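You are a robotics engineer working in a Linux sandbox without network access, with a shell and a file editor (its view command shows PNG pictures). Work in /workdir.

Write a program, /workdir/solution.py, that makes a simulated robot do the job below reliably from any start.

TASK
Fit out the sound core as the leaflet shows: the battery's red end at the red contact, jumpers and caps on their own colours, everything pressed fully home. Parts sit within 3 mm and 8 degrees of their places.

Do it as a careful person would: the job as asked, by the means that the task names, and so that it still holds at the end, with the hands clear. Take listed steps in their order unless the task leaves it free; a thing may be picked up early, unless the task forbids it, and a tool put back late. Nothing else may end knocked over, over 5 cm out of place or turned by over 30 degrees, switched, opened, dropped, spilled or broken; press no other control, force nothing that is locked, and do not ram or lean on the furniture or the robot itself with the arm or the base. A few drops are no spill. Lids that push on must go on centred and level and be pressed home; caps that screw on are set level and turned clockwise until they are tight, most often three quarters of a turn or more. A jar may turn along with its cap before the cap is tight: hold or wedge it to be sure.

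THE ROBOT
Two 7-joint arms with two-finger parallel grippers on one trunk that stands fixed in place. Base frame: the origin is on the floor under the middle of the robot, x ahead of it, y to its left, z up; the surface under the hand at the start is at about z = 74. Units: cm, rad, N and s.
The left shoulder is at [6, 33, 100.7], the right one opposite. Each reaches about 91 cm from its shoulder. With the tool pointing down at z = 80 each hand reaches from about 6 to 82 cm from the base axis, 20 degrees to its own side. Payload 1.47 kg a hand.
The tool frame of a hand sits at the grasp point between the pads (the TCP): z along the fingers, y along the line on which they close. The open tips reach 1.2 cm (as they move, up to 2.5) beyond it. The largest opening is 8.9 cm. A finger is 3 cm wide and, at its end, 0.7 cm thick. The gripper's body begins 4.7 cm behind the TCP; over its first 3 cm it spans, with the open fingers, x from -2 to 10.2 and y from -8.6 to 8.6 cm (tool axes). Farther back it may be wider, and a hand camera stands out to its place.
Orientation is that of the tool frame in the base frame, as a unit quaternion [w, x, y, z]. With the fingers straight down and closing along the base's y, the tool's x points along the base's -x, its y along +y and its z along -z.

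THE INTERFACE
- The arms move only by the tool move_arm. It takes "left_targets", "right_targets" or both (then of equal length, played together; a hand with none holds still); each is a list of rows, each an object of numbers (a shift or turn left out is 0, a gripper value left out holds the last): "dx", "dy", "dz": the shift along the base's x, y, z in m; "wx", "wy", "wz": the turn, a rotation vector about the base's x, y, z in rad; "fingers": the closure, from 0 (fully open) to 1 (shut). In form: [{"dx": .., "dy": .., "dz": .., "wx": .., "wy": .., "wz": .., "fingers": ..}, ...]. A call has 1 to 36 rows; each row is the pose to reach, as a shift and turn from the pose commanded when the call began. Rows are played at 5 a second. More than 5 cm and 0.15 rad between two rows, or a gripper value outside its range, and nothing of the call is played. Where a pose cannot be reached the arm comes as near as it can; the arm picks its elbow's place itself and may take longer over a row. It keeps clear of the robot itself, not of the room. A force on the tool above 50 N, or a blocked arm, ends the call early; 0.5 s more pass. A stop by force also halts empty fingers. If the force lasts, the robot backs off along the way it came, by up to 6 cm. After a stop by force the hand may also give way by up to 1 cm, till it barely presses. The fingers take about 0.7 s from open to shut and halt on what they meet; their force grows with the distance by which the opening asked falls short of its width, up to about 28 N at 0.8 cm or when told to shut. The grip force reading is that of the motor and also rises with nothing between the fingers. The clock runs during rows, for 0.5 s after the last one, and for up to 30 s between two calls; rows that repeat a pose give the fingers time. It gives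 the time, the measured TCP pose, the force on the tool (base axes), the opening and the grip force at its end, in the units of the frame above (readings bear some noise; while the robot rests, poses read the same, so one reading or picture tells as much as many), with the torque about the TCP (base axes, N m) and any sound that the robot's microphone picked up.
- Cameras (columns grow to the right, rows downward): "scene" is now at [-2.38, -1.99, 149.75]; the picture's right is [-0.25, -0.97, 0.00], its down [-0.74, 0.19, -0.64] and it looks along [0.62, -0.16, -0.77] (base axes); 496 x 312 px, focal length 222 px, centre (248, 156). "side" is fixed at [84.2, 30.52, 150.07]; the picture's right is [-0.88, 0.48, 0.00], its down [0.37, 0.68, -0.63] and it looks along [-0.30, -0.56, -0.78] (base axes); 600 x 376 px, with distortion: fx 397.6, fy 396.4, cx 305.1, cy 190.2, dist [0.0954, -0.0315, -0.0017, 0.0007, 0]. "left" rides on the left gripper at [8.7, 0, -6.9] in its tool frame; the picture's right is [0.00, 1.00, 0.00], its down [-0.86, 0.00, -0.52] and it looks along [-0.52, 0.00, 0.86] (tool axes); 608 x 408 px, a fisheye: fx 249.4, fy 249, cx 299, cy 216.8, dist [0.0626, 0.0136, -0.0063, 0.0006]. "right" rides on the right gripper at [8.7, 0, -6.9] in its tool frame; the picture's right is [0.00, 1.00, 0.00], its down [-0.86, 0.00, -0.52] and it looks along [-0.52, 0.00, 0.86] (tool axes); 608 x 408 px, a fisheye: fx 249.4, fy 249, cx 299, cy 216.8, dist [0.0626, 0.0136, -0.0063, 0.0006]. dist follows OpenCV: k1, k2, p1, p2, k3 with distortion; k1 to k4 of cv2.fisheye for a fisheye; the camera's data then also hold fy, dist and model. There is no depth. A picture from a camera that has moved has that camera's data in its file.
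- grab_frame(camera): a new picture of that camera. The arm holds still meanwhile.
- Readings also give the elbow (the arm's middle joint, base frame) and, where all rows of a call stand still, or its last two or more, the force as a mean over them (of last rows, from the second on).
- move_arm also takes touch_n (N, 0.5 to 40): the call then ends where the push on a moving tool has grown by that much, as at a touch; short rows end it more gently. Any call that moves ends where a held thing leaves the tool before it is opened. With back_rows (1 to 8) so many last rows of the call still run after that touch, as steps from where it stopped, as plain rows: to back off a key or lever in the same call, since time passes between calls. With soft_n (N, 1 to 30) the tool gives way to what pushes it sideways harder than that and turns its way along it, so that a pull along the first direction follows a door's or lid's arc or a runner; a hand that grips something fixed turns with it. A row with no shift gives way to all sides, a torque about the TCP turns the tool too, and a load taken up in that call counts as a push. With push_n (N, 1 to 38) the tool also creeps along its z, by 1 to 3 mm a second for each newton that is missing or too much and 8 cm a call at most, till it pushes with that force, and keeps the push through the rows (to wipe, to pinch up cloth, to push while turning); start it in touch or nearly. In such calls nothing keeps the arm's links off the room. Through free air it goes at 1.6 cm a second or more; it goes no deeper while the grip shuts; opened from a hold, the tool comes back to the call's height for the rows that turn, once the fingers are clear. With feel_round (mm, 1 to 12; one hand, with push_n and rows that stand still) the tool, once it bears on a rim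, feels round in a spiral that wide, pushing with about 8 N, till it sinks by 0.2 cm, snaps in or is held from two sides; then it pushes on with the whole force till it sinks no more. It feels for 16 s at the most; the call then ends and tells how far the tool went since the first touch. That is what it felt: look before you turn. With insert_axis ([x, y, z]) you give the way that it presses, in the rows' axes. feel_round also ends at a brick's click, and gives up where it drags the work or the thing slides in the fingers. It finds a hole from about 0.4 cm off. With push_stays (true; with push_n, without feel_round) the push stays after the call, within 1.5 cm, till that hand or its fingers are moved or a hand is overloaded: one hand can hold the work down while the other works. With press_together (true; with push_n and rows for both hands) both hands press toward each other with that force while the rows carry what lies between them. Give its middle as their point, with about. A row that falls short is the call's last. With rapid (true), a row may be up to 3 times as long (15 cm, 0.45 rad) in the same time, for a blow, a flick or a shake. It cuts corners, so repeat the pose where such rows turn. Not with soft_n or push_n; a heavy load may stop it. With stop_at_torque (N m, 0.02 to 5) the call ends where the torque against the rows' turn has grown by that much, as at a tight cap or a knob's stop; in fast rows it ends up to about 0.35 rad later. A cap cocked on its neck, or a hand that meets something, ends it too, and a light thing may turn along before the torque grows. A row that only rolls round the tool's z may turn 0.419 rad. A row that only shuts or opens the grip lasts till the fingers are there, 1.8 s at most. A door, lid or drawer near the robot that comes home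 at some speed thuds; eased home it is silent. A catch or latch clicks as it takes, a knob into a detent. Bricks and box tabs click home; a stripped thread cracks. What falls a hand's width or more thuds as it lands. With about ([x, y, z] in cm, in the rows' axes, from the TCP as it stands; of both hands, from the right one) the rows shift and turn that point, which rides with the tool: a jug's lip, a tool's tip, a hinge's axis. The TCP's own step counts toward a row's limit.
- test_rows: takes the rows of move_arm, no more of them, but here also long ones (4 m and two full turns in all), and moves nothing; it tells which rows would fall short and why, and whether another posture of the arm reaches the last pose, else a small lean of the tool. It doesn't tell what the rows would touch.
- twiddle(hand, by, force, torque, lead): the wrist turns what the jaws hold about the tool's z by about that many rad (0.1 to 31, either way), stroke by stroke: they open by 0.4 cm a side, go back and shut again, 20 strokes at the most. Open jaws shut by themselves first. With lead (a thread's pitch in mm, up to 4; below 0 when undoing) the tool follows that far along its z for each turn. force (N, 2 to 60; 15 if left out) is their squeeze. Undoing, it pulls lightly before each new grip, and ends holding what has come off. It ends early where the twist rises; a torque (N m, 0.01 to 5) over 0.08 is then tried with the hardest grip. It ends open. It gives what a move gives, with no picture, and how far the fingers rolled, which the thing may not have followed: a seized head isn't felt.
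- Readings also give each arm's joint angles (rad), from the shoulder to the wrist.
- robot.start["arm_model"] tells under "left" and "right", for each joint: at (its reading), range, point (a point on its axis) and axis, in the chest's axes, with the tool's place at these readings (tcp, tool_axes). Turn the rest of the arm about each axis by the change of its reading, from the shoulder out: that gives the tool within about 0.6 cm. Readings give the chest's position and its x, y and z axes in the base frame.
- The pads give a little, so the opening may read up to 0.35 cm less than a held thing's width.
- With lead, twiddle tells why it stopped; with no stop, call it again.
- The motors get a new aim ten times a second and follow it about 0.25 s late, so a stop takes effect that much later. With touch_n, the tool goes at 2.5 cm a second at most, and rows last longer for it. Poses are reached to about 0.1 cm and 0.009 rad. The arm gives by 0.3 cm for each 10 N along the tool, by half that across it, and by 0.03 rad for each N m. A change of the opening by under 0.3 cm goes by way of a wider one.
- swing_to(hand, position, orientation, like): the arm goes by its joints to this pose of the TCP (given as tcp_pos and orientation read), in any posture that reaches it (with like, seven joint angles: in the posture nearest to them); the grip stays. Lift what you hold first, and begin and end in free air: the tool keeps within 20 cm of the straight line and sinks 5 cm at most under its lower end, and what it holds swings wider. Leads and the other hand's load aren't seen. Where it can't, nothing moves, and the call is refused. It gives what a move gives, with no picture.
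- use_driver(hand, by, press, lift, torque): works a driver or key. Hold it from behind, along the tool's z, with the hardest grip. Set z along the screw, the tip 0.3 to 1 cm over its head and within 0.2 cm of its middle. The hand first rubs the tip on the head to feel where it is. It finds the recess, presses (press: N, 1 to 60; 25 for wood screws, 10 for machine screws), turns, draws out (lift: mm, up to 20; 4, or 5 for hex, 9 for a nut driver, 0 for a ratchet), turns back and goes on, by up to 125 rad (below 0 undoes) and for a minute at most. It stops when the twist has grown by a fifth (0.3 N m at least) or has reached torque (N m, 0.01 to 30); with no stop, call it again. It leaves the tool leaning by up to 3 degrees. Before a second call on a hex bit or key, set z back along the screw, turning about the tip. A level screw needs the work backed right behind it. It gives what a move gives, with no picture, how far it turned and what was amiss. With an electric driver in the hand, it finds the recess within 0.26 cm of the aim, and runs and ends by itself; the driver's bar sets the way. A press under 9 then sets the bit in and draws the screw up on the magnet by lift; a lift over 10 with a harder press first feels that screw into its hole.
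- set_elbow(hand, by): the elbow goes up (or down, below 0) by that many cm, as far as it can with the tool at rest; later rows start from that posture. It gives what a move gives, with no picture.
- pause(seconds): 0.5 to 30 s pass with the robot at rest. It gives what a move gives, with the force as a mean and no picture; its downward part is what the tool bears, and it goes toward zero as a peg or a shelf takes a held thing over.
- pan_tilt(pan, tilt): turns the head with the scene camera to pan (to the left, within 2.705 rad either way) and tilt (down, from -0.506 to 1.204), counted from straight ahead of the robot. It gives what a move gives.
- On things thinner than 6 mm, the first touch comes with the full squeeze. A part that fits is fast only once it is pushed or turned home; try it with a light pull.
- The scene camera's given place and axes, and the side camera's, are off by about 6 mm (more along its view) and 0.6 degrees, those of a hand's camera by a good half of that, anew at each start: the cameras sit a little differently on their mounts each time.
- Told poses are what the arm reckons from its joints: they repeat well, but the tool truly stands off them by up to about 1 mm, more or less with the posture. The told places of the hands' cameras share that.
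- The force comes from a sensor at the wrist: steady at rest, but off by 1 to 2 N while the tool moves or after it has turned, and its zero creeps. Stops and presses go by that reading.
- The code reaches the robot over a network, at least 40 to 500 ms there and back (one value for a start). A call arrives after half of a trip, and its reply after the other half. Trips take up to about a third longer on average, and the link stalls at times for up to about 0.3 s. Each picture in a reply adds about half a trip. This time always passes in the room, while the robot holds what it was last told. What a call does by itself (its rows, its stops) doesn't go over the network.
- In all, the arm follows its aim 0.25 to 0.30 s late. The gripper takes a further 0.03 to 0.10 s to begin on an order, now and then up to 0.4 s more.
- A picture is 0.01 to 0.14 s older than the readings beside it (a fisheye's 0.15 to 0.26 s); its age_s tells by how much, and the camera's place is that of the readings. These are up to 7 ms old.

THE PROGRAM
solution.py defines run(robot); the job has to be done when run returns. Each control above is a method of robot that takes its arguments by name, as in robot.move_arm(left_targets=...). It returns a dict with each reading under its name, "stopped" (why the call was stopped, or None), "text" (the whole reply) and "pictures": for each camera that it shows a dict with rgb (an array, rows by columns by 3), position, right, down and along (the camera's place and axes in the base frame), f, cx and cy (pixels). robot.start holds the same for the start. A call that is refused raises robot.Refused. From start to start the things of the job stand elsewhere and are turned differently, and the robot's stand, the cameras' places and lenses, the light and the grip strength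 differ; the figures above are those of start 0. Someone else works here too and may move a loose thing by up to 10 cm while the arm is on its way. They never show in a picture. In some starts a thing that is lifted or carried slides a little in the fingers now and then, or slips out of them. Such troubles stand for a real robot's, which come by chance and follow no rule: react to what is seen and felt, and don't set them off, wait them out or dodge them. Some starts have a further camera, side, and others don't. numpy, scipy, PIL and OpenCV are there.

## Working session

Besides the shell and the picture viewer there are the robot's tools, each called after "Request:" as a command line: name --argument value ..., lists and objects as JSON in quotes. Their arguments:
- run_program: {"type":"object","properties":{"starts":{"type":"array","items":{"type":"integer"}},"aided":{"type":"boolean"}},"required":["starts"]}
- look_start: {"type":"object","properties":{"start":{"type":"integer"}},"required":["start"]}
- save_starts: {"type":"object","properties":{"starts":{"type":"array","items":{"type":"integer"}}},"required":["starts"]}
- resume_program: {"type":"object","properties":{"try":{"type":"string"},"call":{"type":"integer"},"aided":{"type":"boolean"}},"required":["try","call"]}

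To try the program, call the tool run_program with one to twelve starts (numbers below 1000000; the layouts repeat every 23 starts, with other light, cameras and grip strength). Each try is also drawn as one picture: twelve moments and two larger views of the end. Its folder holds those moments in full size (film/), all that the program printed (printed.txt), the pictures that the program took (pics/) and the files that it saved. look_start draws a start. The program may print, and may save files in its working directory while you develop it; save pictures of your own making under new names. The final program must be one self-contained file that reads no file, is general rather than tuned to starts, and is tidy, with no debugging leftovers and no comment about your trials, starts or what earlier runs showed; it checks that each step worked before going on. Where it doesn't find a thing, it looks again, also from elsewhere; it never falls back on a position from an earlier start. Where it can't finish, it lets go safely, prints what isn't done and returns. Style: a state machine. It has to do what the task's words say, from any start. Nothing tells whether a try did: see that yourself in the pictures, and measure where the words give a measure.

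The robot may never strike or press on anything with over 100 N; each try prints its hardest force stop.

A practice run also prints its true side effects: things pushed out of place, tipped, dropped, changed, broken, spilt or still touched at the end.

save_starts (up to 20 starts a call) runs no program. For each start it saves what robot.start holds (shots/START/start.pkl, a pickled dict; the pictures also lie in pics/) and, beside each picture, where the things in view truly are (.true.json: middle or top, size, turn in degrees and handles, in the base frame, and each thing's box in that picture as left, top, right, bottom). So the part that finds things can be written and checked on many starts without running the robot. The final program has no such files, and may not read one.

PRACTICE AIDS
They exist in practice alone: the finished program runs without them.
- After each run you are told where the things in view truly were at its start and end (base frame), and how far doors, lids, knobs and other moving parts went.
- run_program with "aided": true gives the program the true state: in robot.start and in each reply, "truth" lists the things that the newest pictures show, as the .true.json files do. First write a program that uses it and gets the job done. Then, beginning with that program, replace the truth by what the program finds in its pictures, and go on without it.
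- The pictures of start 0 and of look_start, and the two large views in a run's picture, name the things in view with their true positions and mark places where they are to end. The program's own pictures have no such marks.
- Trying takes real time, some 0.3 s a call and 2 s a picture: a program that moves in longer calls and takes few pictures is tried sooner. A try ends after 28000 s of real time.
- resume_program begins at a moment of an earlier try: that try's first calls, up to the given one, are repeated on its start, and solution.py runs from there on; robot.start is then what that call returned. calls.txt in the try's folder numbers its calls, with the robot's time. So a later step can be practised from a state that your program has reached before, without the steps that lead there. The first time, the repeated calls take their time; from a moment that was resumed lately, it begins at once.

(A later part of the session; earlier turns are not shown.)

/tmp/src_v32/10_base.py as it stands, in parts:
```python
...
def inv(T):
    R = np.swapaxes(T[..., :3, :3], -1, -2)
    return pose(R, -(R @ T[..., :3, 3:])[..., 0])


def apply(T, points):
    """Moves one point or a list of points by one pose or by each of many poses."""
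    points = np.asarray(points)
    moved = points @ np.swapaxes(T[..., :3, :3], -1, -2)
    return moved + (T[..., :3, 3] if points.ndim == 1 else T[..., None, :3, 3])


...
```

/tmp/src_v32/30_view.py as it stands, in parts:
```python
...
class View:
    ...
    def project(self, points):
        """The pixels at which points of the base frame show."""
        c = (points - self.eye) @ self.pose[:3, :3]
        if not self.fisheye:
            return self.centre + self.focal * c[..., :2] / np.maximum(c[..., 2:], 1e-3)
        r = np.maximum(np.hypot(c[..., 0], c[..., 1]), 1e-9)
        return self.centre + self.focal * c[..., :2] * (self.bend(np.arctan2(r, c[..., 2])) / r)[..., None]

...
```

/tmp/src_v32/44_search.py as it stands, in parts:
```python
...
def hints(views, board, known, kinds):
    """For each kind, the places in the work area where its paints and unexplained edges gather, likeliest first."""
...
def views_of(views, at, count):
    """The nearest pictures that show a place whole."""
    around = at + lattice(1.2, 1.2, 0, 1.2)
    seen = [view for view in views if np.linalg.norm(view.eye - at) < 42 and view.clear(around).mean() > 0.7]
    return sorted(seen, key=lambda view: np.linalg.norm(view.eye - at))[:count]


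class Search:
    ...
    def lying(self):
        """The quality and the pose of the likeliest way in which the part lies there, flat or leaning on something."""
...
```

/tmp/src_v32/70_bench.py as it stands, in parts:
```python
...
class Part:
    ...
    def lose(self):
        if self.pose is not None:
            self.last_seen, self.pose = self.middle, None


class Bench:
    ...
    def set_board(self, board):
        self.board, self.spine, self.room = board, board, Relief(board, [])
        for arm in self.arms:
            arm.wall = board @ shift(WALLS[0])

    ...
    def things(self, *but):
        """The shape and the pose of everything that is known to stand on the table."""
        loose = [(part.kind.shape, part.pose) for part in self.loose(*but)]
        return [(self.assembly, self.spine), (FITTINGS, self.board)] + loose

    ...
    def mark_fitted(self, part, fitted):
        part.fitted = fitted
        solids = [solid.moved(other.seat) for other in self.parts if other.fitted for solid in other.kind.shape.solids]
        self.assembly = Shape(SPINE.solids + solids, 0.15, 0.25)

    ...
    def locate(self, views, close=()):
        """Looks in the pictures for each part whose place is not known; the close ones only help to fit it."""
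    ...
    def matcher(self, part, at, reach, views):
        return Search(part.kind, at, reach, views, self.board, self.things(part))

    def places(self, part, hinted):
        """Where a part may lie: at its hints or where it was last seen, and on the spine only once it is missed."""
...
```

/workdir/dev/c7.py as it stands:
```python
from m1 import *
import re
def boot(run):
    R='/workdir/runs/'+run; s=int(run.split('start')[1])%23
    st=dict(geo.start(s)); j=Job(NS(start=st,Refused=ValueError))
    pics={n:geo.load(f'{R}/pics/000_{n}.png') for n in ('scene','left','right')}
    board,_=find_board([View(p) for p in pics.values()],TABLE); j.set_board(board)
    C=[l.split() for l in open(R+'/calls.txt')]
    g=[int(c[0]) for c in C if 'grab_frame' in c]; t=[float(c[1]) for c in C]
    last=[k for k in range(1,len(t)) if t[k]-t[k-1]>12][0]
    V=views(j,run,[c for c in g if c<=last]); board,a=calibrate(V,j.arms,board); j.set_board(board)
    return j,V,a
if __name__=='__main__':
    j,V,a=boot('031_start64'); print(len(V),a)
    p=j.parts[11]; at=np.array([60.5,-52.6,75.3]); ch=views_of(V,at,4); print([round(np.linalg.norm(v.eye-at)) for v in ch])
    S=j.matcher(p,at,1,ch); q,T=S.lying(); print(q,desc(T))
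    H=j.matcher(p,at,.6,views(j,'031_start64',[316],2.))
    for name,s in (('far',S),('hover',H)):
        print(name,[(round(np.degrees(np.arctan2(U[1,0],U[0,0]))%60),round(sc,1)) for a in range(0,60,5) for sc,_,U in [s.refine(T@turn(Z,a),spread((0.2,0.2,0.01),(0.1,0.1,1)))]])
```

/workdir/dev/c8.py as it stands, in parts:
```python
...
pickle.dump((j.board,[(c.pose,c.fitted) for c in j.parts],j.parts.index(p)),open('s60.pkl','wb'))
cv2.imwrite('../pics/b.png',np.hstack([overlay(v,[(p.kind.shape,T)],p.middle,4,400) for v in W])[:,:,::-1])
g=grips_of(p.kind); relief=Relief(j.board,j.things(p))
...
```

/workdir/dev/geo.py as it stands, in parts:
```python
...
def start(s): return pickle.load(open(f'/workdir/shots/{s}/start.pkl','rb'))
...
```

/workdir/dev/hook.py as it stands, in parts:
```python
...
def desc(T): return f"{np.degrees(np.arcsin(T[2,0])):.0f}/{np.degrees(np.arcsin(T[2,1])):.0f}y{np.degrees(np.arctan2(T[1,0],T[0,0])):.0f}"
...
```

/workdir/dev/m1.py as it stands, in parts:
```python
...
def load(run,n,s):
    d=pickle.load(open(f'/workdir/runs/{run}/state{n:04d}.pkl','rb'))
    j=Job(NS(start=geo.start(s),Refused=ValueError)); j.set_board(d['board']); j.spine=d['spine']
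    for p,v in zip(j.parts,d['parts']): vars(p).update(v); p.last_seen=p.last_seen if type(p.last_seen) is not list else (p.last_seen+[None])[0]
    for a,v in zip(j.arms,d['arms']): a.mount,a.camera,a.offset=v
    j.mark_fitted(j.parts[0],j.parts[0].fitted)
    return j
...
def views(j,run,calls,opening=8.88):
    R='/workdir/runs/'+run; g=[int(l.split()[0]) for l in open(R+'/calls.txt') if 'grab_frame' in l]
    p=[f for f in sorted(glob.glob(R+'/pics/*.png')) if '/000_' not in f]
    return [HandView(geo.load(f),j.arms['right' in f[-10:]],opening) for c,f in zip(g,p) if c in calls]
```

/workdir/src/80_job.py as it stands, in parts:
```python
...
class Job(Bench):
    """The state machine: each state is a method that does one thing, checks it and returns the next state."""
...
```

View /workdir/runs/037_start88/film.png

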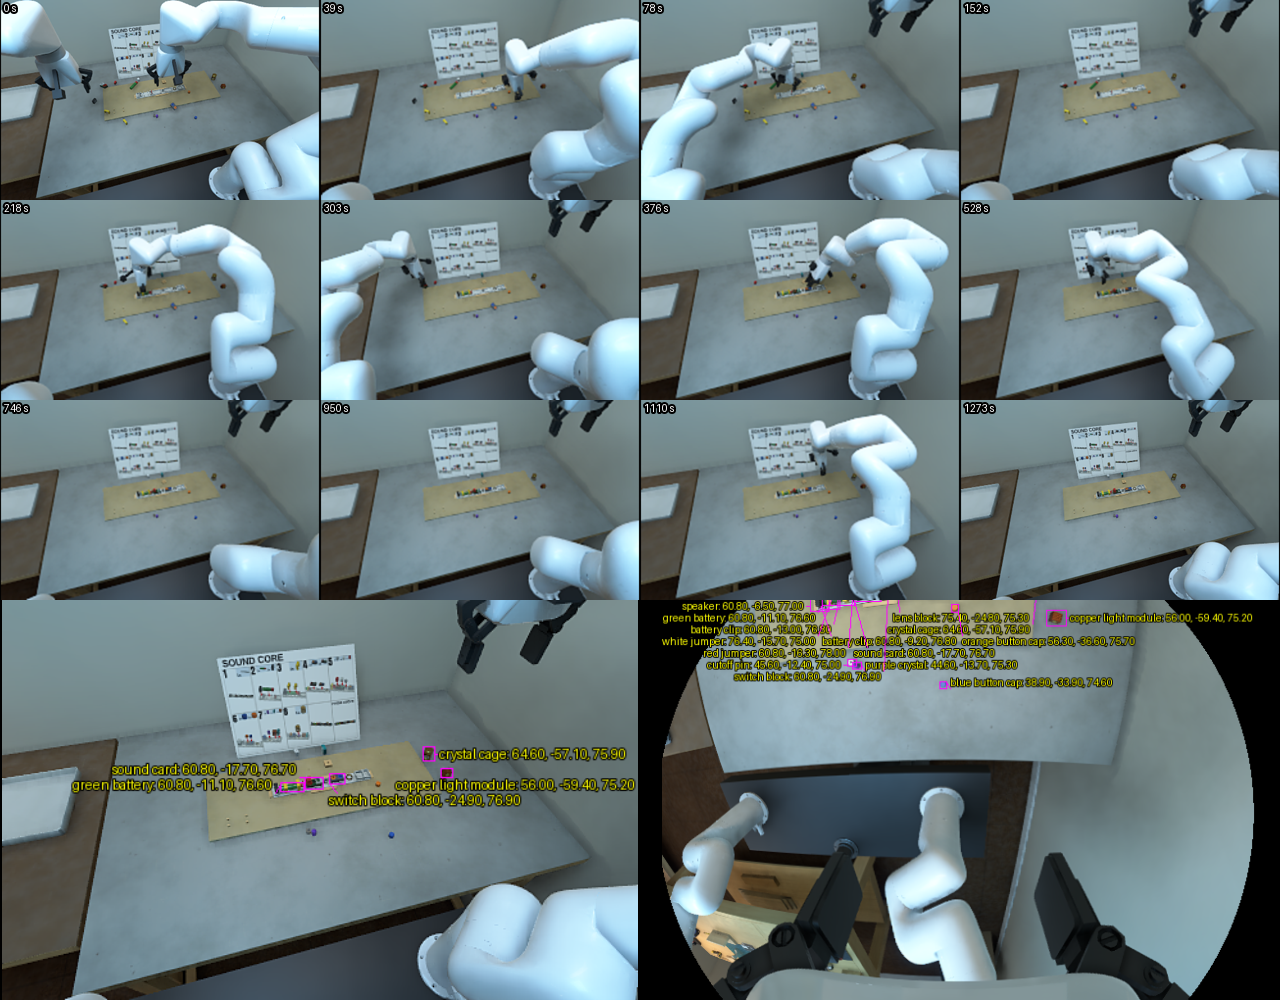

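```bash
cd /workdir/dev; export OMP_NUM_THREADS=1 OPENBLAS_NUM_THREADS=1; cat > c12.py <<'E'
from c7 import *
run='037_start88'
j,V,a=boot(run); j.locate(V[:12],V[12:]); print(a,[round(p.quality,2) for p in j.parts])
p=j.parts[7]; print(p.pose is not None and (p.middle,desc(p.pose)))
pickle.dump((j.board,[(c.pose,c.quality) for c in j.parts],[(a.mount,a.camera) for a in j.arms]),open('s88.pkl','wb'))
at=np.array([76.4,-15.7,75.0]); print(apply(inv(j.board),at))
calls=[4,14,27,232,235,237,239,241,244,246,248,250,252,254,256,258,260,262,264,266,269,271,273,275,277,279,281,283,285,287,290,292]
W=views(j,run,calls); ims=[]
for c,v in zip(calls,W):
    u=v.project(at); d=np.linalg.norm(v.eye-at)
    if 10<u[0]<598 and 10<u[1]<398 and d<34:
        k=5*249/d; s=220/(2*k); A=np.array([[s,0,110-s*u[0]],[0,s,110-s*u[1]]]); im=cv2.warpAffine(v.rgb,A,(220,220),flags=cv2.INTER_CUBIC).clip(0,255).astype(np.uint8).copy()
        cv2.putText(im,f'{c} {d:.0f}',(3,14),0,.5,(255,0,0)); ims.append(im)
ims+=[ims[0]*0]*(-len(ims)%6)
cv2.imwrite('../pics/b.png',np.vstack([np.hstack(ims[i:i+6]) for i in range(0,len(ims),6)])[:,:,::-1])
E
time python c12.py; cat ../src/40_colour.py ../src/44_search.py
```

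```text
0.5706984320348146 [np.float64(0.67), np.float64(0.7), np.float64(0.69), np.float64(0.66), np.float64(0.67), np.float64(0.56), np.float64(0.66), np.float64(0.46), np.float64(0.44), np.float64(0.75), np.float64(0.74), np.float64(0.57), np.float64(0.71), np.float64(0.64), np.float64(0.55)]
(array([74.8  , -8.971, 74.876]), '-0/-0y106')
[-4.522 15.651 -0.044]


# ---------------------------------------------------------------- colours

# For each paint: the tone of a top face (brightness, redness and blueness, as logarithms against the table's grey),
# how much darker a side face is, and the six entries of the Cholesky factor of the tone's scatter.
PAINTS = {
    'table': (0.00, 0.00, 0.00, 0.00, 0.104, 0.000, 0.019, 0.000, 0.000, 0.019),
    'tan': (-0.06, 0.12, -0.24, 0.00, 0.105, 0.000, 0.019, 0.001, 0.000, 0.020),
    'black': (-0.68, 0.02, -0.06, 0.50, 0.334, 0.005, 0.072, 0.009, -0.047, 0.091),
    'slate': (-0.40, 0.01, 0.02, 0.44, 0.211, 0.010, 0.144, 0.003, -0.157, 0.073),
    'cone': (-0.15, 0.01, -0.03, 0.68, 0.187, -0.010, 0.050, 0.022, -0.072, 0.051),
    'bronze': (-0.02, 0.05, -0.08, 0.46, 0.139, -0.001, 0.053, 0.008, -0.081, 0.049),
    'green': (-0.62, -0.42, -0.42, 0.32, 0.259, 0.035, 0.245, 0.033, 0.097, 0.111),
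    'red': (-0.53, 0.87, -0.11, 0.51, 0.245, -0.113, 0.231, 0.018, 0.039, 0.090),
    'yellow': (-0.01, 0.16, -0.86, 0.68, 0.207, -0.013, 0.036, 0.084, -0.117, 0.209),
    'white': (0.37, 0.02, -0.02, 0.62, 0.201, 0.002, 0.039, 0.011, -0.020, 0.040),
    'orange': (-0.26, 0.55, -0.62, 0.66, 0.197, -0.033, 0.084, 0.076, -0.157, 0.108),
    'blue': (-0.45, -0.33, 0.48, 0.51, 0.195, 0.050, 0.132, -0.037, -0.099, 0.058),
    'steel': (-0.06, 0.05, -0.08, 0.36, 0.228, 0.015, 0.065, 0.003, -0.081, 0.066),
    'purple': (-0.34, 0.36, 0.60, 0.41, 0.209, -0.022, 0.093, -0.005, 0.178, 0.122),
    'copper': (-0.58, 0.60, -0.54, 0.43, 0.328, -0.105, 0.128, 0.106, -0.125, 0.124),
    'lamp': (0.13, 0.19, -0.69, 0.67, 0.208, -0.042, 0.077, 0.055, 0.006, 0.107),
    'teal': (-0.27, -0.45, -0.01, 0.30, 0.277, 0.124, 0.246, -0.007, -0.055, 0.053),
    'glass': (0.37, -0.16, -0.07, 0.69, 0.210, -0.009, 0.058, 0.023, -0.054, 0.044),
    'brass': (-0.50, 0.22, -0.57, 0.29, 0.286, -0.020, 0.064, 0.065, -0.120, 0.102),
    'grey': (0.08, 0.02, -0.02, 0.44, 0.221, 0.003, 0.026, 0.006, -0.010, 0.029),
    'wood': (0.07, 0.20, -0.29, 0.62, 0.155, -0.001, 0.024, 0.005, -0.011, 0.031),
}
TONES = np.array([[1, 1, 1], [3, -3, 0], [0, -3, 3]], np.float32).T / 3


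def likelihoods(tones):
    """How well each paint suits each tone, as logarithms: by paint, then for side faces and for top faces."""
    flat = np.ascontiguousarray(tones.reshape(-1, 3).T)
    for *mean, lit, a, b, c, d, e, f in PAINTS.values():
        sharpen = np.linalg.inv(np.float32([[a, 0, 0], [b, c, 0], [d, e, f]]))
        off = sharpen @ (flat - np.float32(mean)[:, None])
        distances = [((off - sharpen[:, :1] * np.float32(change)) ** 2).sum(0) for change in (-lit, 0)]
        yield (-np.float32(np.log(a * c * f)) - 4 * np.log1p(np.array(distances) / 5)).reshape(2, *tones.shape[:2])


def beyond_board(board, points):
    """How far points lie outside the board's outline; below zero over the board."""
    return (np.abs(apply(inv(board), points)[..., :2]) - BOARD[:2]).max(-1)


def backdrop(view, board, pixels):
    """For each pixel: how far outside the board it looks, and whether at its rim, at other things, past the fingers."""
    rays = view.rays(pixels)
    top, foot = (view.eye + rays * ((board[2, 3] - depth - view.eye[2]) / np.minimum(rays[..., 2:], -0.05))
                 for depth in (0, BOARD[2]))
    beyond = np.minimum(beyond_board(board, top), beyond_board(board, foot))
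    rim = (beyond < 0.25) & (beyond_board(board, top) > -0.25)
    shown, origin, stride = view.holds(pixels, 2), pixels[0, 0], pixels[0, 1, 0] - pixels[0, 0, 0]
    for shape, T in view.hiders:
        hull = cv2.convexHull(((view.project(apply(T, shape.edge)) - origin) / stride).astype(np.int32))
        shown &= cv2.dilate(cv2.fillConvexPoly(np.zeros(shown.shape, np.uint8), hull, 1), np.ones((3, 3))) == 0
    eye, way = apply(inv(board), view.eye), rays @ board[:3, :3]
    facing = Y - LEAN * Z
    distance = (LEAFLET[1] - 0.3 + LEAN * BOARD[2] - eye @ facing) / np.maximum(way @ facing, 1e-3)
    sheet = eye + way * distance[..., None]
    leaflet = (np.abs(sheet[..., 0]) < LEAFLET[0] + 0.3) & (sheet[..., 2] > -BOARD[2])
    return beyond, rim, leaflet | ~in_work_area(board, foot, 0), shown


def in_work_area(board, points, margin):
    """Whether points lie over the table, that far from its edges, the walls and the leaflet."""
    x, y = np.moveaxis(apply(inv(board), points), -1, 0)[:2]
    return (np.abs(x) < WALLS[0] - margin) & (y > margin - FRONT) & (y < WALLS[1] - margin) & (
        (y < LEAFLET[1] - 0.3 - margin) | (np.abs(x) > LEAFLET[0] + 0.3 + margin))


def lighting(view, board):
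    """How exposure, shade and colour cast shift the tones over a picture, by the look of the table and the board."""
    if view.light is None:
        height, width = view.rgb.shape[:2]
        pixels = np.stack(np.meshgrid(np.arange(2, width, 4), np.arange(2, height, 4)), -1)
        beyond, rim, other, shown = backdrop(view, board, pixels)
        off = np.log(cv2.resize(view.rgb, None, fx=0.25, fy=0.25, interpolation=cv2.INTER_AREA) + 8) @ TONES
        off -= (beyond < 0)[..., None] * np.float32(PAINTS['tan'][:3])
        usable = shown & ~rim & ~other & (beyond > 4.5 - BOARD[1])
        light = np.median(off[usable], axis=0) if usable.any() else np.zeros(3)
        for tolerance, blur in ((0.6, 14), (0.3, 9), (0.15, 6)):
            weight = usable * np.exp(-(((off - light) / [tolerance, 0.07, 0.09]) ** 2).sum(-1))
            light = (cv2.GaussianBlur(off * weight[..., None], (0, 0), blur) + 0.03 * light) / (
                cv2.GaussianBlur(weight, (0, 0), blur)[..., None] + 0.03)
        view.light = np.float32(light)
    return cv2.resize(view.light, None, fx=4, fy=4)


class Patch:
    """A piece of a picture as maps: where each paint shows unexpectedly, and where edges run in each direction."""

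    def __init__(self, view, board, known, points=None):
        height, width = view.rgb.shape[:2]
        corners = np.array([[0, 0], [width, height]]) if points is None else view.project(points)
        self.low = np.clip(corners.min(0) - 6, 0, [width - 8, height - 8]).astype(int)
        high = np.clip(corners.max(0) + 6, self.low + 8, [width, height]).astype(int)
        self.view, self.size = view, high - self.low
        piece = np.s_[self.low[1]:high[1], self.low[0]:high[0]]
        tones = np.log(view.rgb[piece] + 8) @ TONES - lighting(view, board)[piece]
        pixels = np.stack(np.meshgrid(*map(np.arange, self.low, high)), -1)
        beyond, rim, other, self.shown = backdrop(view, board, pixels)
        expected = {'tan': (beyond < 0.15), 'table': beyond > -0.15, 'white': other, 'black': other}
        self.busy, self.open = rim | other, self.shown & ~other
        for shape, T in known:
            for paint in shape.paint_names:
                mask = self.cover(apply(T, shape.skin[shape.skin_paint == paint]), 0.3)
                expected[paint], self.busy = expected.get(paint, False) | mask, self.busy | mask
        self.suits = dict(zip(PAINTS, likelihoods(tones)))
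        usual = np.max([np.where(mask, self.suits[paint].max(0), -99) for paint, mask in expected.items()], 0)
        self.rival = np.maximum(usual, np.max([suit.max(0) for suit in self.suits.values()], 0) - 2.5)
        self.edges = self.edge_maps(tones)

    def edge_maps(self, tones):
        """For each of eight directions, how much each pixel speaks for an edge; less so where known things are."""
        smooth = cv2.GaussianBlur(tones * np.float32([1, 0.8, 0.8]), (0, 0), 1.)
        dx, dy = (cv2.Sobel(smooth, cv2.CV_32F, *order, ksize=1, scale=0.5) for order in ((1, 0), (0, 1)))
        xx, xy, yy = ((a * b) @ np.ones(3, np.float32) for a, b in ((dx, dx), (dx, dy), (dy, dy)))
        angles = np.arange(8, dtype=np.float32)[:, None, None] * np.float32(np.pi / 8)
        slopes = np.sqrt(np.abs(np.cos(angles) ** 2 * xx + np.sin(2 * angles) * xy + np.sin(angles) ** 2 * yy))
        slopes = np.maximum(slopes - np.roll(slopes, 4, 0), 0) ** 2
        return self.shown * (slopes / (slopes + 0.02 ** 2) - np.where(self.busy, 0.5, 0.25).astype(np.float32))

    def colour(self, paint):
        """From -1 to 1, how much each pixel speaks for a side face and for a top face of that paint."""
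        least = {'steel': [-0.15, -0.15], 'white': [-0.15, -1]}.get(paint, [-1, -1])
        return self.shown * np.clip((self.suits[paint] - self.rival) / 2.5, np.float32(least)[:, None, None], 1)

    def cover(self, points, radius):
        """The pixels within that many cm of the points."""
        mask = np.zeros(self.size[::-1], np.uint8)
        at = (self.view.project(points) - self.low).round().astype(int)
        inside = ((at >= -5) & (at < self.size + 5)).all(1)
        if inside.any():
            mask[tuple(np.clip(at[inside], 0, self.size - 1).T[::-1])] = 1
            reach = int(radius * self.view.focal[0] / np.linalg.norm(points[inside] - self.view.eye, axis=1).min())
            mask = cv2.dilate(mask, cv2.getStructuringElement(cv2.MORPH_ELLIPSE, (2 * reach + 1,) * 2))
        return mask > 0

    def scores(self, kind, poses, shifts, hiders=()):
        """How well the part suits the picture in each pose at each shift, and the most that it could."""
        view, shape = self.view, kind.shape
        middle = apply(poses, shape.middle).mean(0)
        moves = (view.project(middle + shifts) - view.project(middle)).round().astype(int)
        pad = np.abs(moves).max() + 1
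        maps = np.concatenate([self.edges, *map(self.colour, shape.paint_names)])
        maps = np.pad(maps, [(0, 0), (pad, pad), (pad, pad)])
        strides = np.array([1, maps.shape[2]])
        layer_of = 8 + 2 * np.searchsorted(shape.paint_names, shape.skin_paint)
        found, most = np.zeros((len(poses), len(shifts))), np.zeros(len(poses))
        for k, T in enumerate(poses):
            eye = apply(inv(T), view.eye)
            facing = np.einsum('ni,ni->n', shape.skin_normal, unit(eye - shape.skin))
            skin = np.flatnonzero(facing > 0.15)[::2]
            skin = skin[~shape.hides(eye, shape.skin[skin])]
            index, at, across, rim = shape.outline(eye)
            points = apply(T, np.r_[shape.skin[skin], at])
            pixels = view.project(points)
            normal = view.project(apply(T, at + 0.01 * across)) - pixels[len(skin):]
            direction = np.round(np.arctan2(normal[:, 1], normal[:, 0]) * 8 / np.pi).astype(int) % 8
            layers = np.r_[layer_of[skin] + (shape.skin_normal[skin] @ T[2, :3] > 0.6), direction]
            length = shape.span[index] * np.linalg.norm(np.cross(shape.along[index], unit(eye - at)), axis=1)
            weights = np.r_[2 * shape.skin_area * facing[skin], length * np.where(rim, 0.4, 0.2)].astype(np.float32)
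            weights *= view.clear(points, hiders) if hiders else 1
            pixels = np.clip((pixels - self.low).round().astype(int), -1, self.size)
            places = layers * maps[0].size + (pixels + pad) @ strides
            found[k] = weights @ maps.take(places[:, None] + moves @ strides, mode='clip')
            most[k] = weights @ np.pad(self.shown, 1)[pixels[:, 1] + 1, pixels[:, 0] + 1]
        return found, most


# ---------------------------------------------------------------- finding parts

def lattice(x, y, z, step):
    """Shifts in even steps, up to that far either way along each axis."""
    ticks = [np.arange(-round(reach / step), round(reach / step) + 1) * step for reach in (x, y, z)]
    return np.array(list(itertools.product(*ticks)))


def ground_height(board, points):
    return board[2, 3] - BOARD[2] * (beyond_board(board, points) > 0)


def over_spine(board, points):
    return (np.abs(apply(inv(board), points)[..., :2]) < (16.5, 2.6)).all(-1)


def hints(views, board, known, kinds):
    """For each kind, the places in the work area where its paints and unexplained edges gather, likeliest first."""
    cell = 0.4
    local = np.stack(np.meshgrid(np.arange(-WALLS[0], WALLS[0], cell), np.arange(-FRONT, 32, cell), 0), -1)[:, :, 0]
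    grid = apply(board, local)
    grid[..., 2] = ground_height(board, grid) + 0.9 + 1.6 * over_spine(board, grid)
    free = in_work_area(board, grid, 0.5)
    votes, count = {kind: 0 for kind in kinds}, 0
    for view in views:
        patch, pixels = Patch(view, board, known), view.project(grid)
        weight = free * (view.sample(pixels, np.float32(patch.open)) > 0.9) * view.holds(pixels)
        weight = weight * np.minimum(1, 22 / np.linalg.norm(grid - view.eye, axis=-1)) ** 4
        edges = np.maximum(patch.edges.max(0), 0) * ~patch.busy
        for kind in kinds:
            colour = np.max([patch.colour(paint) for paint in kind.tells], (0, 1)).clip(0)
            votes[kind] += weight * view.sample(pixels, np.float32(colour + edges * kind.faint))
        count += weight
    found = {}
    for kind in kinds:
        vote = cv2.GaussianBlur(votes[kind] / (count + 0.3), (0, 0), 0.4 * kind.shape.radius / cell)
        peaks = (vote == cv2.dilate(vote, np.ones((7, 7)))) & (vote > 0.08)
        found[kind] = grid[peaks][np.argsort(-vote[peaks])][:6]
    return found


def views_of(views, at, count):
    """The nearest pictures that show a place whole."""
    around = at + lattice(1.2, 1.2, 0, 1.2)
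    seen = [view for view in views if np.linalg.norm(view.eye - at) < 42 and view.clear(around).mean() > 0.7]
    return sorted(seen, key=lambda view: np.linalg.norm(view.eye - at))[:count]


class Search:
    """Matches one kind of part against what some pictures show round a place."""

    def __init__(self, kind, at, reach, views, board, known):
        self.kind, self.at, self.reach, self.views, self.board = kind, at, reach, views, board
        self.near = [(shape, T) for shape, T in known if np.linalg.norm(apply(T, shape.middle) - at) < shape.radius + 9]
        size = reach + kind.shape.radius
        corners = at + lattice(size, size, size, size) * [1, 1, 0.7]
        self.patches = [Patch(view, board, self.near, corners) for view in views]

    def best(self, poses, shifts, count):
        """The best few of the poses, each at its best shift."""
        scores = sum(patch.scores(self.kind, poses, shifts)[0] for patch in self.patches[:3])
        kept = []
        for k in np.argsort(-scores.max(1)):
            T = shift(*shifts[scores[k].argmax()]) @ poses[k]
            alike = T @ self.kind.turns
            if all(angle_between(other, alike).min() > 25 or abs(other[2, 3] - T[2, 3]) > 0.9 for other in kept):
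                kept.append(T)
                if len(kept) == count:
                    break
        return kept

    def refine(self, T, stiffness):
        """Fits a pose on the edges; gives its score, its quality from 0 to 1 and the pose."""
        T, agreement = fit(self.views, self.kind.shape, T, stiffness, self.near, (4, 2, 2))
        score, most = np.sum([[value.item() for value in patch.scores(self.kind, T[None], np.zeros((1, 3)), self.near)]
                              for patch in self.patches], 0)
        return score + agreement * most, (score / max(most, 1) + agreement) / 2, T

    def tumbled(self, T):
        """Like refine, after trying the part at tilts and heights round that pose."""
        for degrees, reach in ((16, 0.6), (9, 0.3)):
            turns = twist(np.c_[np.zeros((27, 3)), np.radians(lattice(degrees, degrees, degrees, degrees))],
                          apply(T, self.kind.shape.middle))
            T = self.best(turns @ T, lattice(reach, reach, reach, 0.15), 1)[0]
        score, quality, T = self.refine(T, spread(0.3, 10))
        return score - 0.06 * abs(score), quality, T

    def lying(self):
        """The quality and the pose of the likeliest way in which the part lies there, flat or leaning on something."""
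        kind, reach, size = self.kind, self.reach, self.kind.shape.radius + self.reach
        around = lattice(size, size, 0, size / 2)
        heights = ground_height(self.board, self.at + around)
        levels, shifts = np.unique(heights), lattice(reach, reach, 0, 0.15)
        starts = self.best(np.concatenate([kind.laid(kind.rests, self.at, level) for level in levels]), shifts, 3)
        found = [self.refine(T, spread((0.3, 0.3, 0.03), (0.3, 0.3, 10))) for T in starts]
        quality = max(found, key=lambda item: item[0])[1]
        if over_spine(self.board, self.at):
            tilted = twist(np.c_[np.zeros((5, 3)), lattice(0.4, 0.4, 0, 0.4)[::2]])[:, None] @ kind.rests
            perched = kind.laid(np.concatenate(tilted), self.at, levels[-1] + 1.6)
            starts = self.best(perched, lattice(reach, reach, 1.6, 0.25), 5)
        elif len(levels) > 1 and quality > 0.1:
            tilt = turn(unit(np.cross((heights - heights.mean()) @ around, Z)), 25)
            starts = starts[:2] + self.best(kind.laid(tilt @ kind.rests, self.at, levels[0]), shifts, 2)
        if len(starts) > 3 or 0.1 < quality < 0.45:
            found += [self.tumbled(T) for T in starts]
        found = [item for item in found if not self.is_buried(item[2])]
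        return self.rolled(*max(found, key=lambda item: item[0]))[1:] if found else (0, None)

    def rolled(self, score, quality, T):
        """The match as it is or, for a six-sided part on its side, a clearly better one at another roll."""
        found = [(score + 0.04 * abs(score), quality, T)]
        if self.kind.rolls and not self.kind.round and abs(T[2, 2]) < 0.5 and quality > 0.2:
            found += [self.refine(T @ turn(Z, roll), spread((0.3, 0.3, 0.03), 0.3)) for roll in range(5, 60, 5)]
        return max(found, key=lambda item: item[0])

    def is_buried(self, T):
        """Whether at that pose much of the part, or all of its foot, would lie inside or under something else."""
        points, above = apply(T, self.kind.shape.cloud), self.at + 90 * Z
        foot = points[:, 2] < points[:, 2].min() + 0.2
        under = [shape.hides(apply(inv(S), above), apply(inv(S), points), 0.25) for shape, S in self.near]
        return any(hidden.mean() > 0.12 or hidden[foot].all() for hidden in under)
real	0m27.637s
user	0m26.851s
sys	0m0.435s
```

View /workdir/pics/b.png

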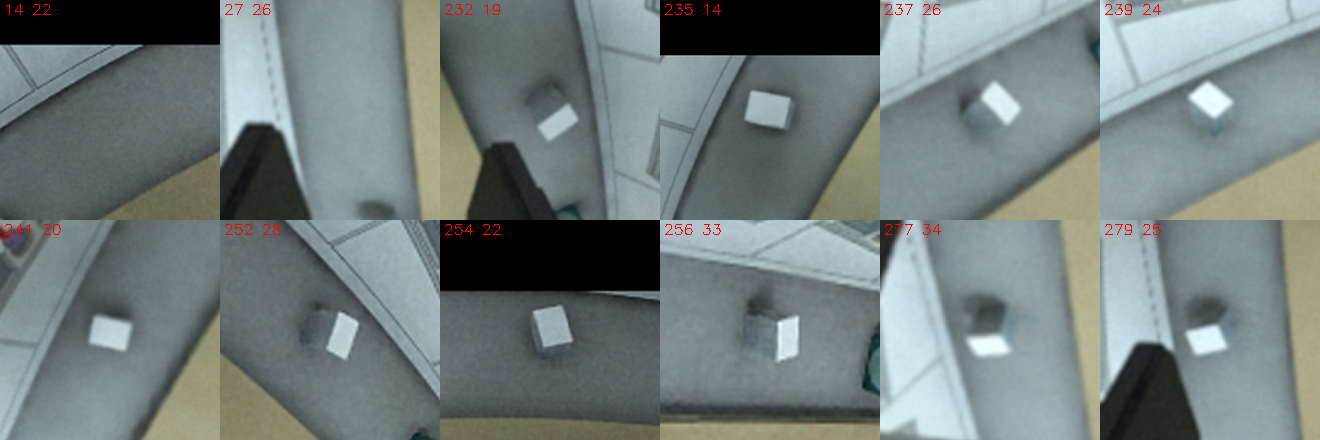

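```bash
cd /workdir/dev; export OMP_NUM_THREADS=1 OPENBLAS_NUM_THREADS=1; cat > c13.py <<'E'
from m1 import *
run='037_start88'
def s88():
    j=Job(NS(start=geo.start(88%23),Refused=ValueError)); B,P,A=pickle.load(open('s88.pkl','rb')); j.set_board(B)
    for a,v in zip(j.arms,A): a.mount,a.camera=v
    for k,(c,(T,q)) in enumerate(zip(j.parts,P)): c.pose,c.quality=T,q; j.mark_fitted(c,k<7)
    p=j.parts[7]; p.ruled_out.append(p.middle); p.lose(); return j,p
if __name__=='__main__':
  j,p=s88(); at=np.array([76.4,-15.7,75.0])
  for calls in ([237,239,241],range(242,293)):
    W=views(j,run,calls); p.tries['search']+=1
    H=hints(W,j.board,j.things(),{p.kind})[p.kind]; print(H.round(1).tolist())
    for a in [*j.places(p,H),at]:
        ch=views_of(W,a,4); q,T=j.matcher(p,a,0.7+0.25*p.kind.shape.radius,ch).lying() if ch else (0,None)
        print('  ',a.round(1),len(ch),round(q,2),T is not None and (apply(T,p.kind.shape.middle).round(1),desc(T)))
E
time python c13.py
```

```text
[[76.9, -15.8, 74.9], [82.9, 3.4, 74.9], [88.1, 3.4, 74.9], [92.5, 4.2, 74.9], [73.4, -24.2, 74.9], [73.3, 3.8, 74.9]]
   [ 76.9 -15.8  74.9] 3 0.49 (array([ 76.4, -15.7,  74.9]), '-0/-0y104')
   [82.9  3.4 74.9] 3 0.2 (array([83.8,  3.4, 75.7]), '7/4y96')
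   [88.1  3.4 74.9] 3 0.07 (array([88.5,  3.9, 74.5]), '-90/0y90')
   [92.5  4.2 74.9] 3 0.04 (array([91.7,  4.3, 74.6]), '-90/0y104')
   [ 73.4 -24.2  74.9] 3 0.07 (array([ 73.4, -25.1,  74.9]), '-0/-0y179')
   [73.3  3.8 74.9] 3 0.02 (array([73.6,  4.7, 76. ]), '0/-0y177')
   [ 76.4 -15.7  75. ] 3 0.49 (array([ 76.4, -15.7,  74.9]), '-0/-0y104')
[[76.5, -15.8, 74.9], [80.9, 3.0, 74.9], [73.4, -25.8, 74.9], [65.8, -59.0, 74.9], [63.4, -55.0, 74.9], [73.3, 11.4, 74.9]]
   [ 76.5 -15.8  74.9] 4 0.46 (array([ 76.3, -15.7,  74.9]), '-0/-0y107')
   [80.9  3.  74.9] 3 0.26 (array([79.7,  2.4, 74.3]), '19/-21y-112')
   [ 73.4 -25.8  74.9] 4 0.11 (array([ 73.2, -25.4,  76. ]), '0/-0y0')
   [ 65.8 -59.   74.9] 4 0.01 (array([ 65.4, -58.9,  74.9]), '0/-0y-52')
   [ 63.4 -55.   74.9] 4 0.06 (array([ 63.4, -55.2,  74.9]), '0/-0y-90')
   [73.3 11.4 74.9] 4 -0.01 (array([73.2, 12. , 76. ]), '-0/-0y-179')
   [ 76.4 -15.7  75. ] 4 0.49 (array([ 76.3, -15.7,  74.9]), '-0/-0y106')
real	0m11.486s
user	0m11.199s
sys	0m0.233s
```

View /workdir/runs/037_start85/film.png

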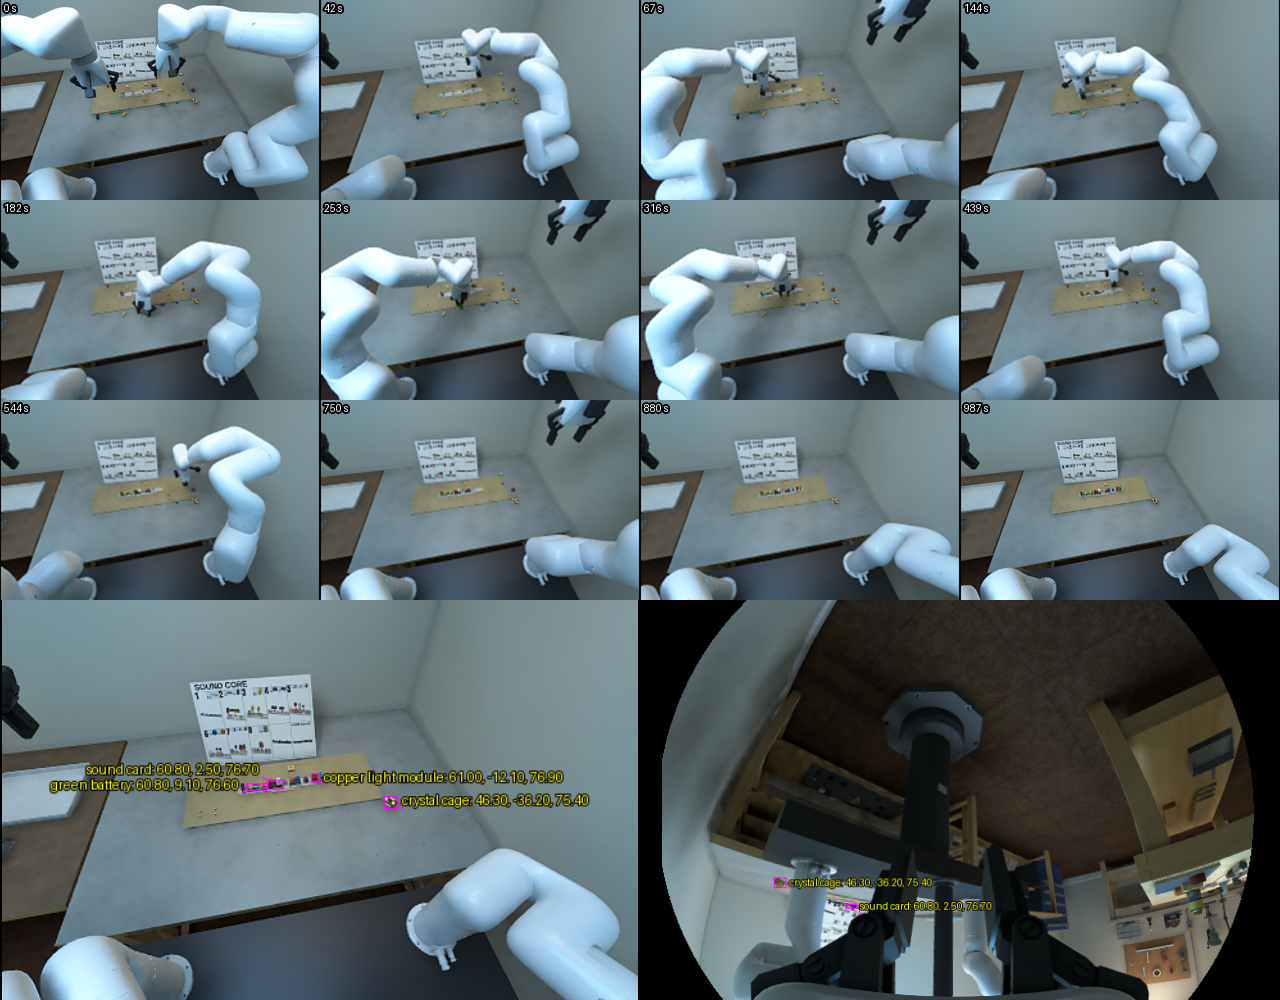

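```bash
cd /workdir; cat src/60_plan.py; cd runs/037_start85; sed -n '414,440p' calls.txt | tr '\n' ';'; tail -5 calls.txt; ls film pics | tail -20 | tr '\n' ' '
```

```text
# ---------------------------------------------------------------- room for the hand

PLAY = 0.6  # how much wider than a part the fingers open
HANDY = (48, 0)  # a place on the table that both hands reach with ease


def skin_of(step, x, y, z):
    """Points over the surface of a box, given by its range along each axis."""
    ticks = [np.linspace(low, high, int(np.ceil((high - low) / step)) + 1) for low, high in (x, y, z)]
    points = np.array(list(itertools.product(*ticks)))
    return points[((points == points.min(0)) | (points == points.max(0))).any(1)]


@functools.lru_cache
def hand_points(width):
    """Points close together over the fingers, as they close on that width, and far apart over the rest of the hand."""
    inner, outer, tip = width / 2, (width + PLAY) / 2, tip_height(width)
    finger = np.r_[skin_of(0.3, (-1.5, 1.5), (inner, outer + 0.8), (tip - 3.8, tip)),
                   skin_of(0.3, (-0.8, 0.8), (outer + 1.15, outer + 1.15), (tip - 0.7, tip - 0.4)),
                   skin_of(0.3, (-0.8, 0.8), (outer + 1.4, outer + 1.4), (tip - 3.8, tip - 0.9))]
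    finger = finger[(finger[:, 1] > outer + 0.7) | (np.abs(finger[:, 0]) > 1.4) | (finger[:, 2] > tip - 0.1)]
    knuckles = 6.3 + 0.3 * width
    boxes = (((-1.2, 1.2), (-outer - 3.5, outer + 3.5), (-4, -2)), ((-1.2, 1.2), (-knuckles, knuckles), (-8, -4)),
             ((-3.8, 3.8), (-5.4, 5.4), (-17, -4.5)), ((4, 11.2), (-1.8, 1.8), (-10, -5.9)),
             ((-6, -4), (-4, 4), (-12, -7.6)), ((-6.5, 6.5), (-6.5, 6.5), (-30, -17)))
    return np.r_[finger, finger * [1, -1, 1]], np.concatenate([skin_of(1.8, *sides) for sides in boxes])


class Relief:
    """The height of everything on and round the table, in three maps: each thing widened a little, more and much."""
    CELL, LOW, HIGH = 0.1, np.array([-66, -40]), np.array([66, 46])

    def __init__(self, board, things):
        self.board = board
        ticks = [np.arange(low, high, self.CELL) for low, high in zip(self.LOW, self.HIGH)]
        x, y = np.meshgrid(*ticks, indexing='ij', sparse=True)
        heights = np.where((np.abs(x) < BOARD[0]) & (np.abs(y) < BOARD[1]), 0, -BOARD[2]).astype(np.float32)
        heights += (np.abs(x) < LEAFLET[0] + 1) * np.clip((y - LEAFLET[1] + 0.3) / LEAN, 0, 29)
        heights[(x > WALLS[0]) | (y > WALLS[1])] = 60
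        self.size = heights.shape
        for shape, T in things:
            points = apply(inv(board) @ T, shape.cloud)
            np.maximum.at(heights.ravel(), self.cells(points), points[:, 2])
        self.maps = [cv2.dilate(heights, cv2.getStructuringElement(cv2.MORPH_ELLIPSE, (n, n))) for n in (3, 7)]
        self.maps.append(cv2.dilate(heights, np.ones((23, 23))))

    def cells(self, points):
        i, j = (np.clip((points[..., k] - self.LOW[k]) / self.CELL, 0, self.size[k] - 1).astype(np.int32)
                for k in (0, 1))
        return i * self.size[1] + j

    def clearance(self, tools, points, widened):
        """For each tool pose, how far the least clear of the points stays above what lies under it."""
        points = apply((inv(self.board) @ tools).astype(np.float32), points.astype(np.float32))
        return (points[..., 2] - self.maps[widened].take(self.cells(points))).min(-1, initial=np.inf)

    def crowding(self, tools, width, strictness):
        """A cost for tool poses that differ only in place: it grows as the hand nears things; endless at a touch."""
        fingers, body = hand_points(width)
        first = apply(inv(self.board) @ tools[0], body)
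        body = body[first[:, 2] < self.maps[2].take(self.cells(first)) + 9]
        fingers = fingers[apply(tools[tools[:, 2, 3].argmin()], fingers)[:, 2] < self.board[2, 3] + 4.8]
        tight, roomy, wide = (self.clearance(tools, *case) for case in ((fingers, 0), (fingers, 1), (body, 2)))
        cost = 4 * np.maximum(0.35 - tight, 0) + (0.8 + 0.8 * strictness) * (roomy < 0.1) + np.maximum(1.2 - wide, 0)
        return np.where((tight > 0.08) & (wide > 0.4), cost, np.inf)

    def free_spot(self):
        """A level place in easy reach, well away from everything else."""
        coarse, cell = self.maps[2][::5, ::5], 5 * self.CELL
        uneven = cv2.morphologyEx(coarse, cv2.MORPH_GRADIENT, np.ones((3, 3))) + np.maximum(coarse, 0) > 0.01
        room = cv2.distanceTransform(np.uint8(~uneven), cv2.DIST_L2, 3) * cell
        spots = apply(self.board, np.dstack([np.moveaxis(np.indices(coarse.shape), 0, -1) * cell + self.LOW, coarse]))
        cost = np.linalg.norm(spots[..., :2] - HANDY, axis=-1) + 5 * np.maximum(4 - room, 0)
        cost[~in_work_area(self.board, spots, 6)] = np.inf
        return spots[np.unravel_index(cost.argmin(), cost.shape)]


# ---------------------------------------------------------------- grips

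class Grips:
    """The ways to hold one kind of part: tool poses in its frame, by direction and by offset, with their costs."""
    OFFSETS = np.array(list(itertools.product(np.arange(-1.6, 1.7, 0.2), [0], np.arange(-1.4, 2, 0.15))))

    def __init__(self, kind):
        shape, poses, costs, self.widths = kind.shape, [], [], []
        points = np.r_[shape.corners, shape.edge, shape.skin]
        for closer in [Y, Z] if kind.rolls and kind.axis is Z else [Y, X]:
            width, plane = round(np.ptp(shape.corners @ closer), 2), closer * (shape.middle @ closer)
            face = min((points[side * (points - plane) @ closer > width / 2 - 0.03] for side in (1, -1)), key=len)
            face = face - np.outer(face @ closer, closer) + plane
            centre = (face.min(0) + face.max(0)) / 2
            sides = [1] if (kind.turns[:, :3, :3] @ closer @ closer < -0.99).any() else [1, -1]
            angles = [0] if kind.rolls and closer is kind.axis else range(0, 360, 15)
            for side, angle in itertools.product(sides, angles):
                z = turn(closer, angle)[:3, :3] @ -(X if closer is Z else Z)
                R = np.array([np.cross(side * closer, z), side * closer, z]).T
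                cost = self.looseness(face, (face - centre) @ R)
                for spin in kind.spins:
                    poses.append(spin @ pose(R, centre + (self.OFFSETS - tip_height(width) * Z) @ R.T))
                    costs.append(cost)
                    self.widths.append(width)
        self.kind, self.poses, self.costs = kind, np.array(poses), np.array(costs)

    def looseness(self, face, local):
        """A cost for each offset: less the deeper, broader and more centred the pads lie on the face's points."""
        local = local - self.OFFSETS[:, None]
        inside = np.minimum(1.42 - np.abs(local[..., 0]), -local[..., 2] - 0.05)
        bite, share = inside.max(1), (inside > 0.1) / np.maximum((inside > 0.1).sum(1, keepdims=True), 1)
        held = share @ face
        breadth = np.sqrt(np.maximum(share @ (face ** 2).sum(1) - (held ** 2).sum(1), 0))
        cost = 0.8 / np.clip(bite, 0.1, 1.2) + 0.4 / (breadth + 0.1) + 0.6 * np.linalg.norm(held[:, :2], axis=1)
        return np.where(bite > 0.26, cost + 0.1 * np.abs(self.OFFSETS[:, 0]), np.inf)

    def options(self, T, relief, arms, strictness, missed=()):
        """For a part at that pose: the cost of each grip for each arm, and a function that gives its tool pose."""
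        parts = self.kind.rolled_level(T) @ self.kind.turns
        costs = np.full((len(arms),) + self.costs.shape, np.inf)
        turns = np.zeros(costs.shape, int)
        tools = parts[:, None] @ self.poses[np.arange(len(self.poses)), self.costs.argmin(1)]
        level = np.abs(tools[..., 2, 1]) < (0.1 if self.kind.round else 0.3 if self.kind.rolls else 0.7)
        index = np.argwhere(level & (tools[..., 2, 2] < -0.38) & (tools[..., 2, 0] > -0.7))
        if len(index):
            tools = tools[tuple(index.T)]
            tilt = np.arccos(-tools[:, 2, 2].clip(-1, 1))
            effort = np.array([np.maximum(arm.effort(tools), arm.effort(shift(z=6.5) @ tools)) for arm in arms])
            effort += strictness * ((tilt / 0.52) ** 2 + np.maximum(-tools[:, 2, 0], 0))
            effort += 2 * sum(angle_between(tools, tool) < 40 for tool in missed)
            for (j, a), extra in zip(index, effort.T):
                usable = np.flatnonzero(np.isfinite(self.costs[a]))
                if np.isfinite(extra).any():
                    crowding = relief.crowding(parts[j] @ self.poses[a, usable], self.widths[a], strictness)
                    cost = extra[:, None] + crowding
                    turns[:, a, usable] = np.where(cost < costs[:, a, usable], j, turns[:, a, usable])
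                    costs[:, a, usable] = np.minimum(cost, costs[:, a, usable])
        return costs, lambda arm, a, b: parts[turns[arm, a, b]] @ self.poses[a, b]


grips_of = functools.lru_cache(Grips)
Move = collections.namedtuple('Move', 'arm width take put seats')
REGRIP = 5.  # the cost of setting a part down and taking it anew


def plan_move(kind, T, seat, relief, arms, drops, missed=()):
    """The next move on the cheapest way from that pose to the seat or, with no seat, to a free spot; or None.

    On the way the part may be let go at a free spot, from one of the heights in `drops`, and gripped anew there.
    """
    grips = grips_of(kind)
    take, taken = grips.options(T, relief, arms, 0.5, missed)
    take = take + grips.costs
    if not np.isfinite(take).any():
        return None
    ends = [grips.options(seat, relief, arms, 3.)] if seat is not None else []
    onward = [0.] * len(ends)
    if not ends or (take + ends[0][0]).min() > take.min() + 2 * REGRIP:
        spot = relief.free_spot()
        rests = kind.distinct(kind.rests[np.isfinite([kind.unsteadiness(rest) for rest in kind.rests])], 25)
        stages = kind.laid(rests, spot, spot[2] - 0.1)
        puts = [grips.options(shift(z=drop) @ stage, relief, arms, 0.5, missed) for drop in drops for stage in stages]
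        trouble = np.array([[REGRIP + kind.unsteadiness(stage) + 10 * drop ** 2 for stage in stages] for drop in drops])
        values = trouble.ravel() + (np.inf if ends else 0)
        for _ in range(3 * len(ends)):
            ahead = functools.reduce(np.minimum, (costs + value for (costs, _), value in zip(puts, values)), ends[0][0])
            values = (trouble + [(costs + grips.costs + ahead).min() for costs, _ in puts[:len(stages)]]).ravel()
        ends, onward = ends + puts, onward + list(values)
    totals = [(take + costs).min() + value for (costs, _), value in zip(ends, onward)]
    best = int(np.argmin(totals))
    if not np.isfinite(totals[best]):
        return None
    costs, put = ends[best]
    choice = np.unravel_index((take + costs).argmin(), take.shape)
    return Move(arms[choice[0]], grips.widths[choice[1]], taken(*choice), put(*choice), seat is not None and best == 0)


def plan_sweep(shape, T, relief, arms):
    """An arm and two tool poses between which the shut fingers push a part a little way off; or None."""
    (fingers, body), middle, heights = hand_points(0), apply(T, shape.middle), apply(T, shape.corners)[:, 2]
    steps = np.arange(-shape.radius - 0.6, 2 * shape.radius + 1.5, 0.4)
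    inward, sweeps = unit(relief.free_spot() - middle), []
    for heading, aside, tilt in itertools.product(range(0, 360, 30), range(0, 360, 90), (0, 20, 40)):
        way, tool = turn(Z, heading)[:3, 0], turn(Z, heading + aside) @ turn(Y, -tilt) @ DOWN
        tips = apply(tool, fingers)
        above = tips[:, 2] - tips[:, 2].min()
        tip = tips[above < 0.1].mean(0)
        front = tip + way * ((tips[above < np.ptp(heights) + 0.3] - tip) @ way).max()
        tools = pose(at=np.r_[middle[:2], heights.min()] + steps[:, None] * way - front) @ tool
        lift = max(0.2 - relief.clearance(tools, fingers, 1).min(), 0.4 - relief.clearance(tools, body, 2).min(), 0)
        if lift < 0.7 * np.ptp(heights):
            ends = shift(z=lift) @ tools[[0, np.searchsorted(steps, 0.8)]]
            cost, visited = 2 * lift - way @ inward, np.r_[ends, shift(z=6.5) @ ends]
            sweeps += [(cost + arm.effort(visited).max(), arm, *ends) for arm in arms]
    cost, *sweep = min(sweeps, key=lambda item: item[0], default=[np.inf])
    return sweep if np.isfinite(cost) else None
414 853.0 s move_arm;415 854.5 s move_arm;416 854.7 s grab_frame;417 871.0 s move_arm;418 875.2 s swing_to;419 876.6 s move_arm;420 879.6 s move_arm;421 881.4 s swing_to;422 884.3 s move_arm;423 885.4 s move_arm;424 887.1 s move_arm;425 888.0 s move_arm;426 889.0 s move_arm;427 889.9 s move_arm;428 891.0 s move_arm;429 891.9 s move_arm;430 892.8 s move_arm;431 893.7 s move_arm;432 894.7 s move_arm;433 895.6 s move_arm;434 896.5 s move_arm;435 897.5 s move_arm;436 898.4 s move_arm;437 899.3 s move_arm;438 900.2 s move_arm;439 901.1 s move_arm;440 902.1 s move_arm;528 983.2 s move_arm
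529 984.1 s move_arm
530 985.0 s move_arm
531 985.9 s move_arm
532 986.8 s move_arm
408_left.json 408_left.png 412_right.json 412_right.png 418_right.json 418_right.png 425_right.json 425_right.png 428_right.json 428_right.png 436_right.json 436_right.png 443_right.json 443_right.png 447_right.json 447_right.png 455_right.json 455_right.png 464_right.json 464_right.png 
```

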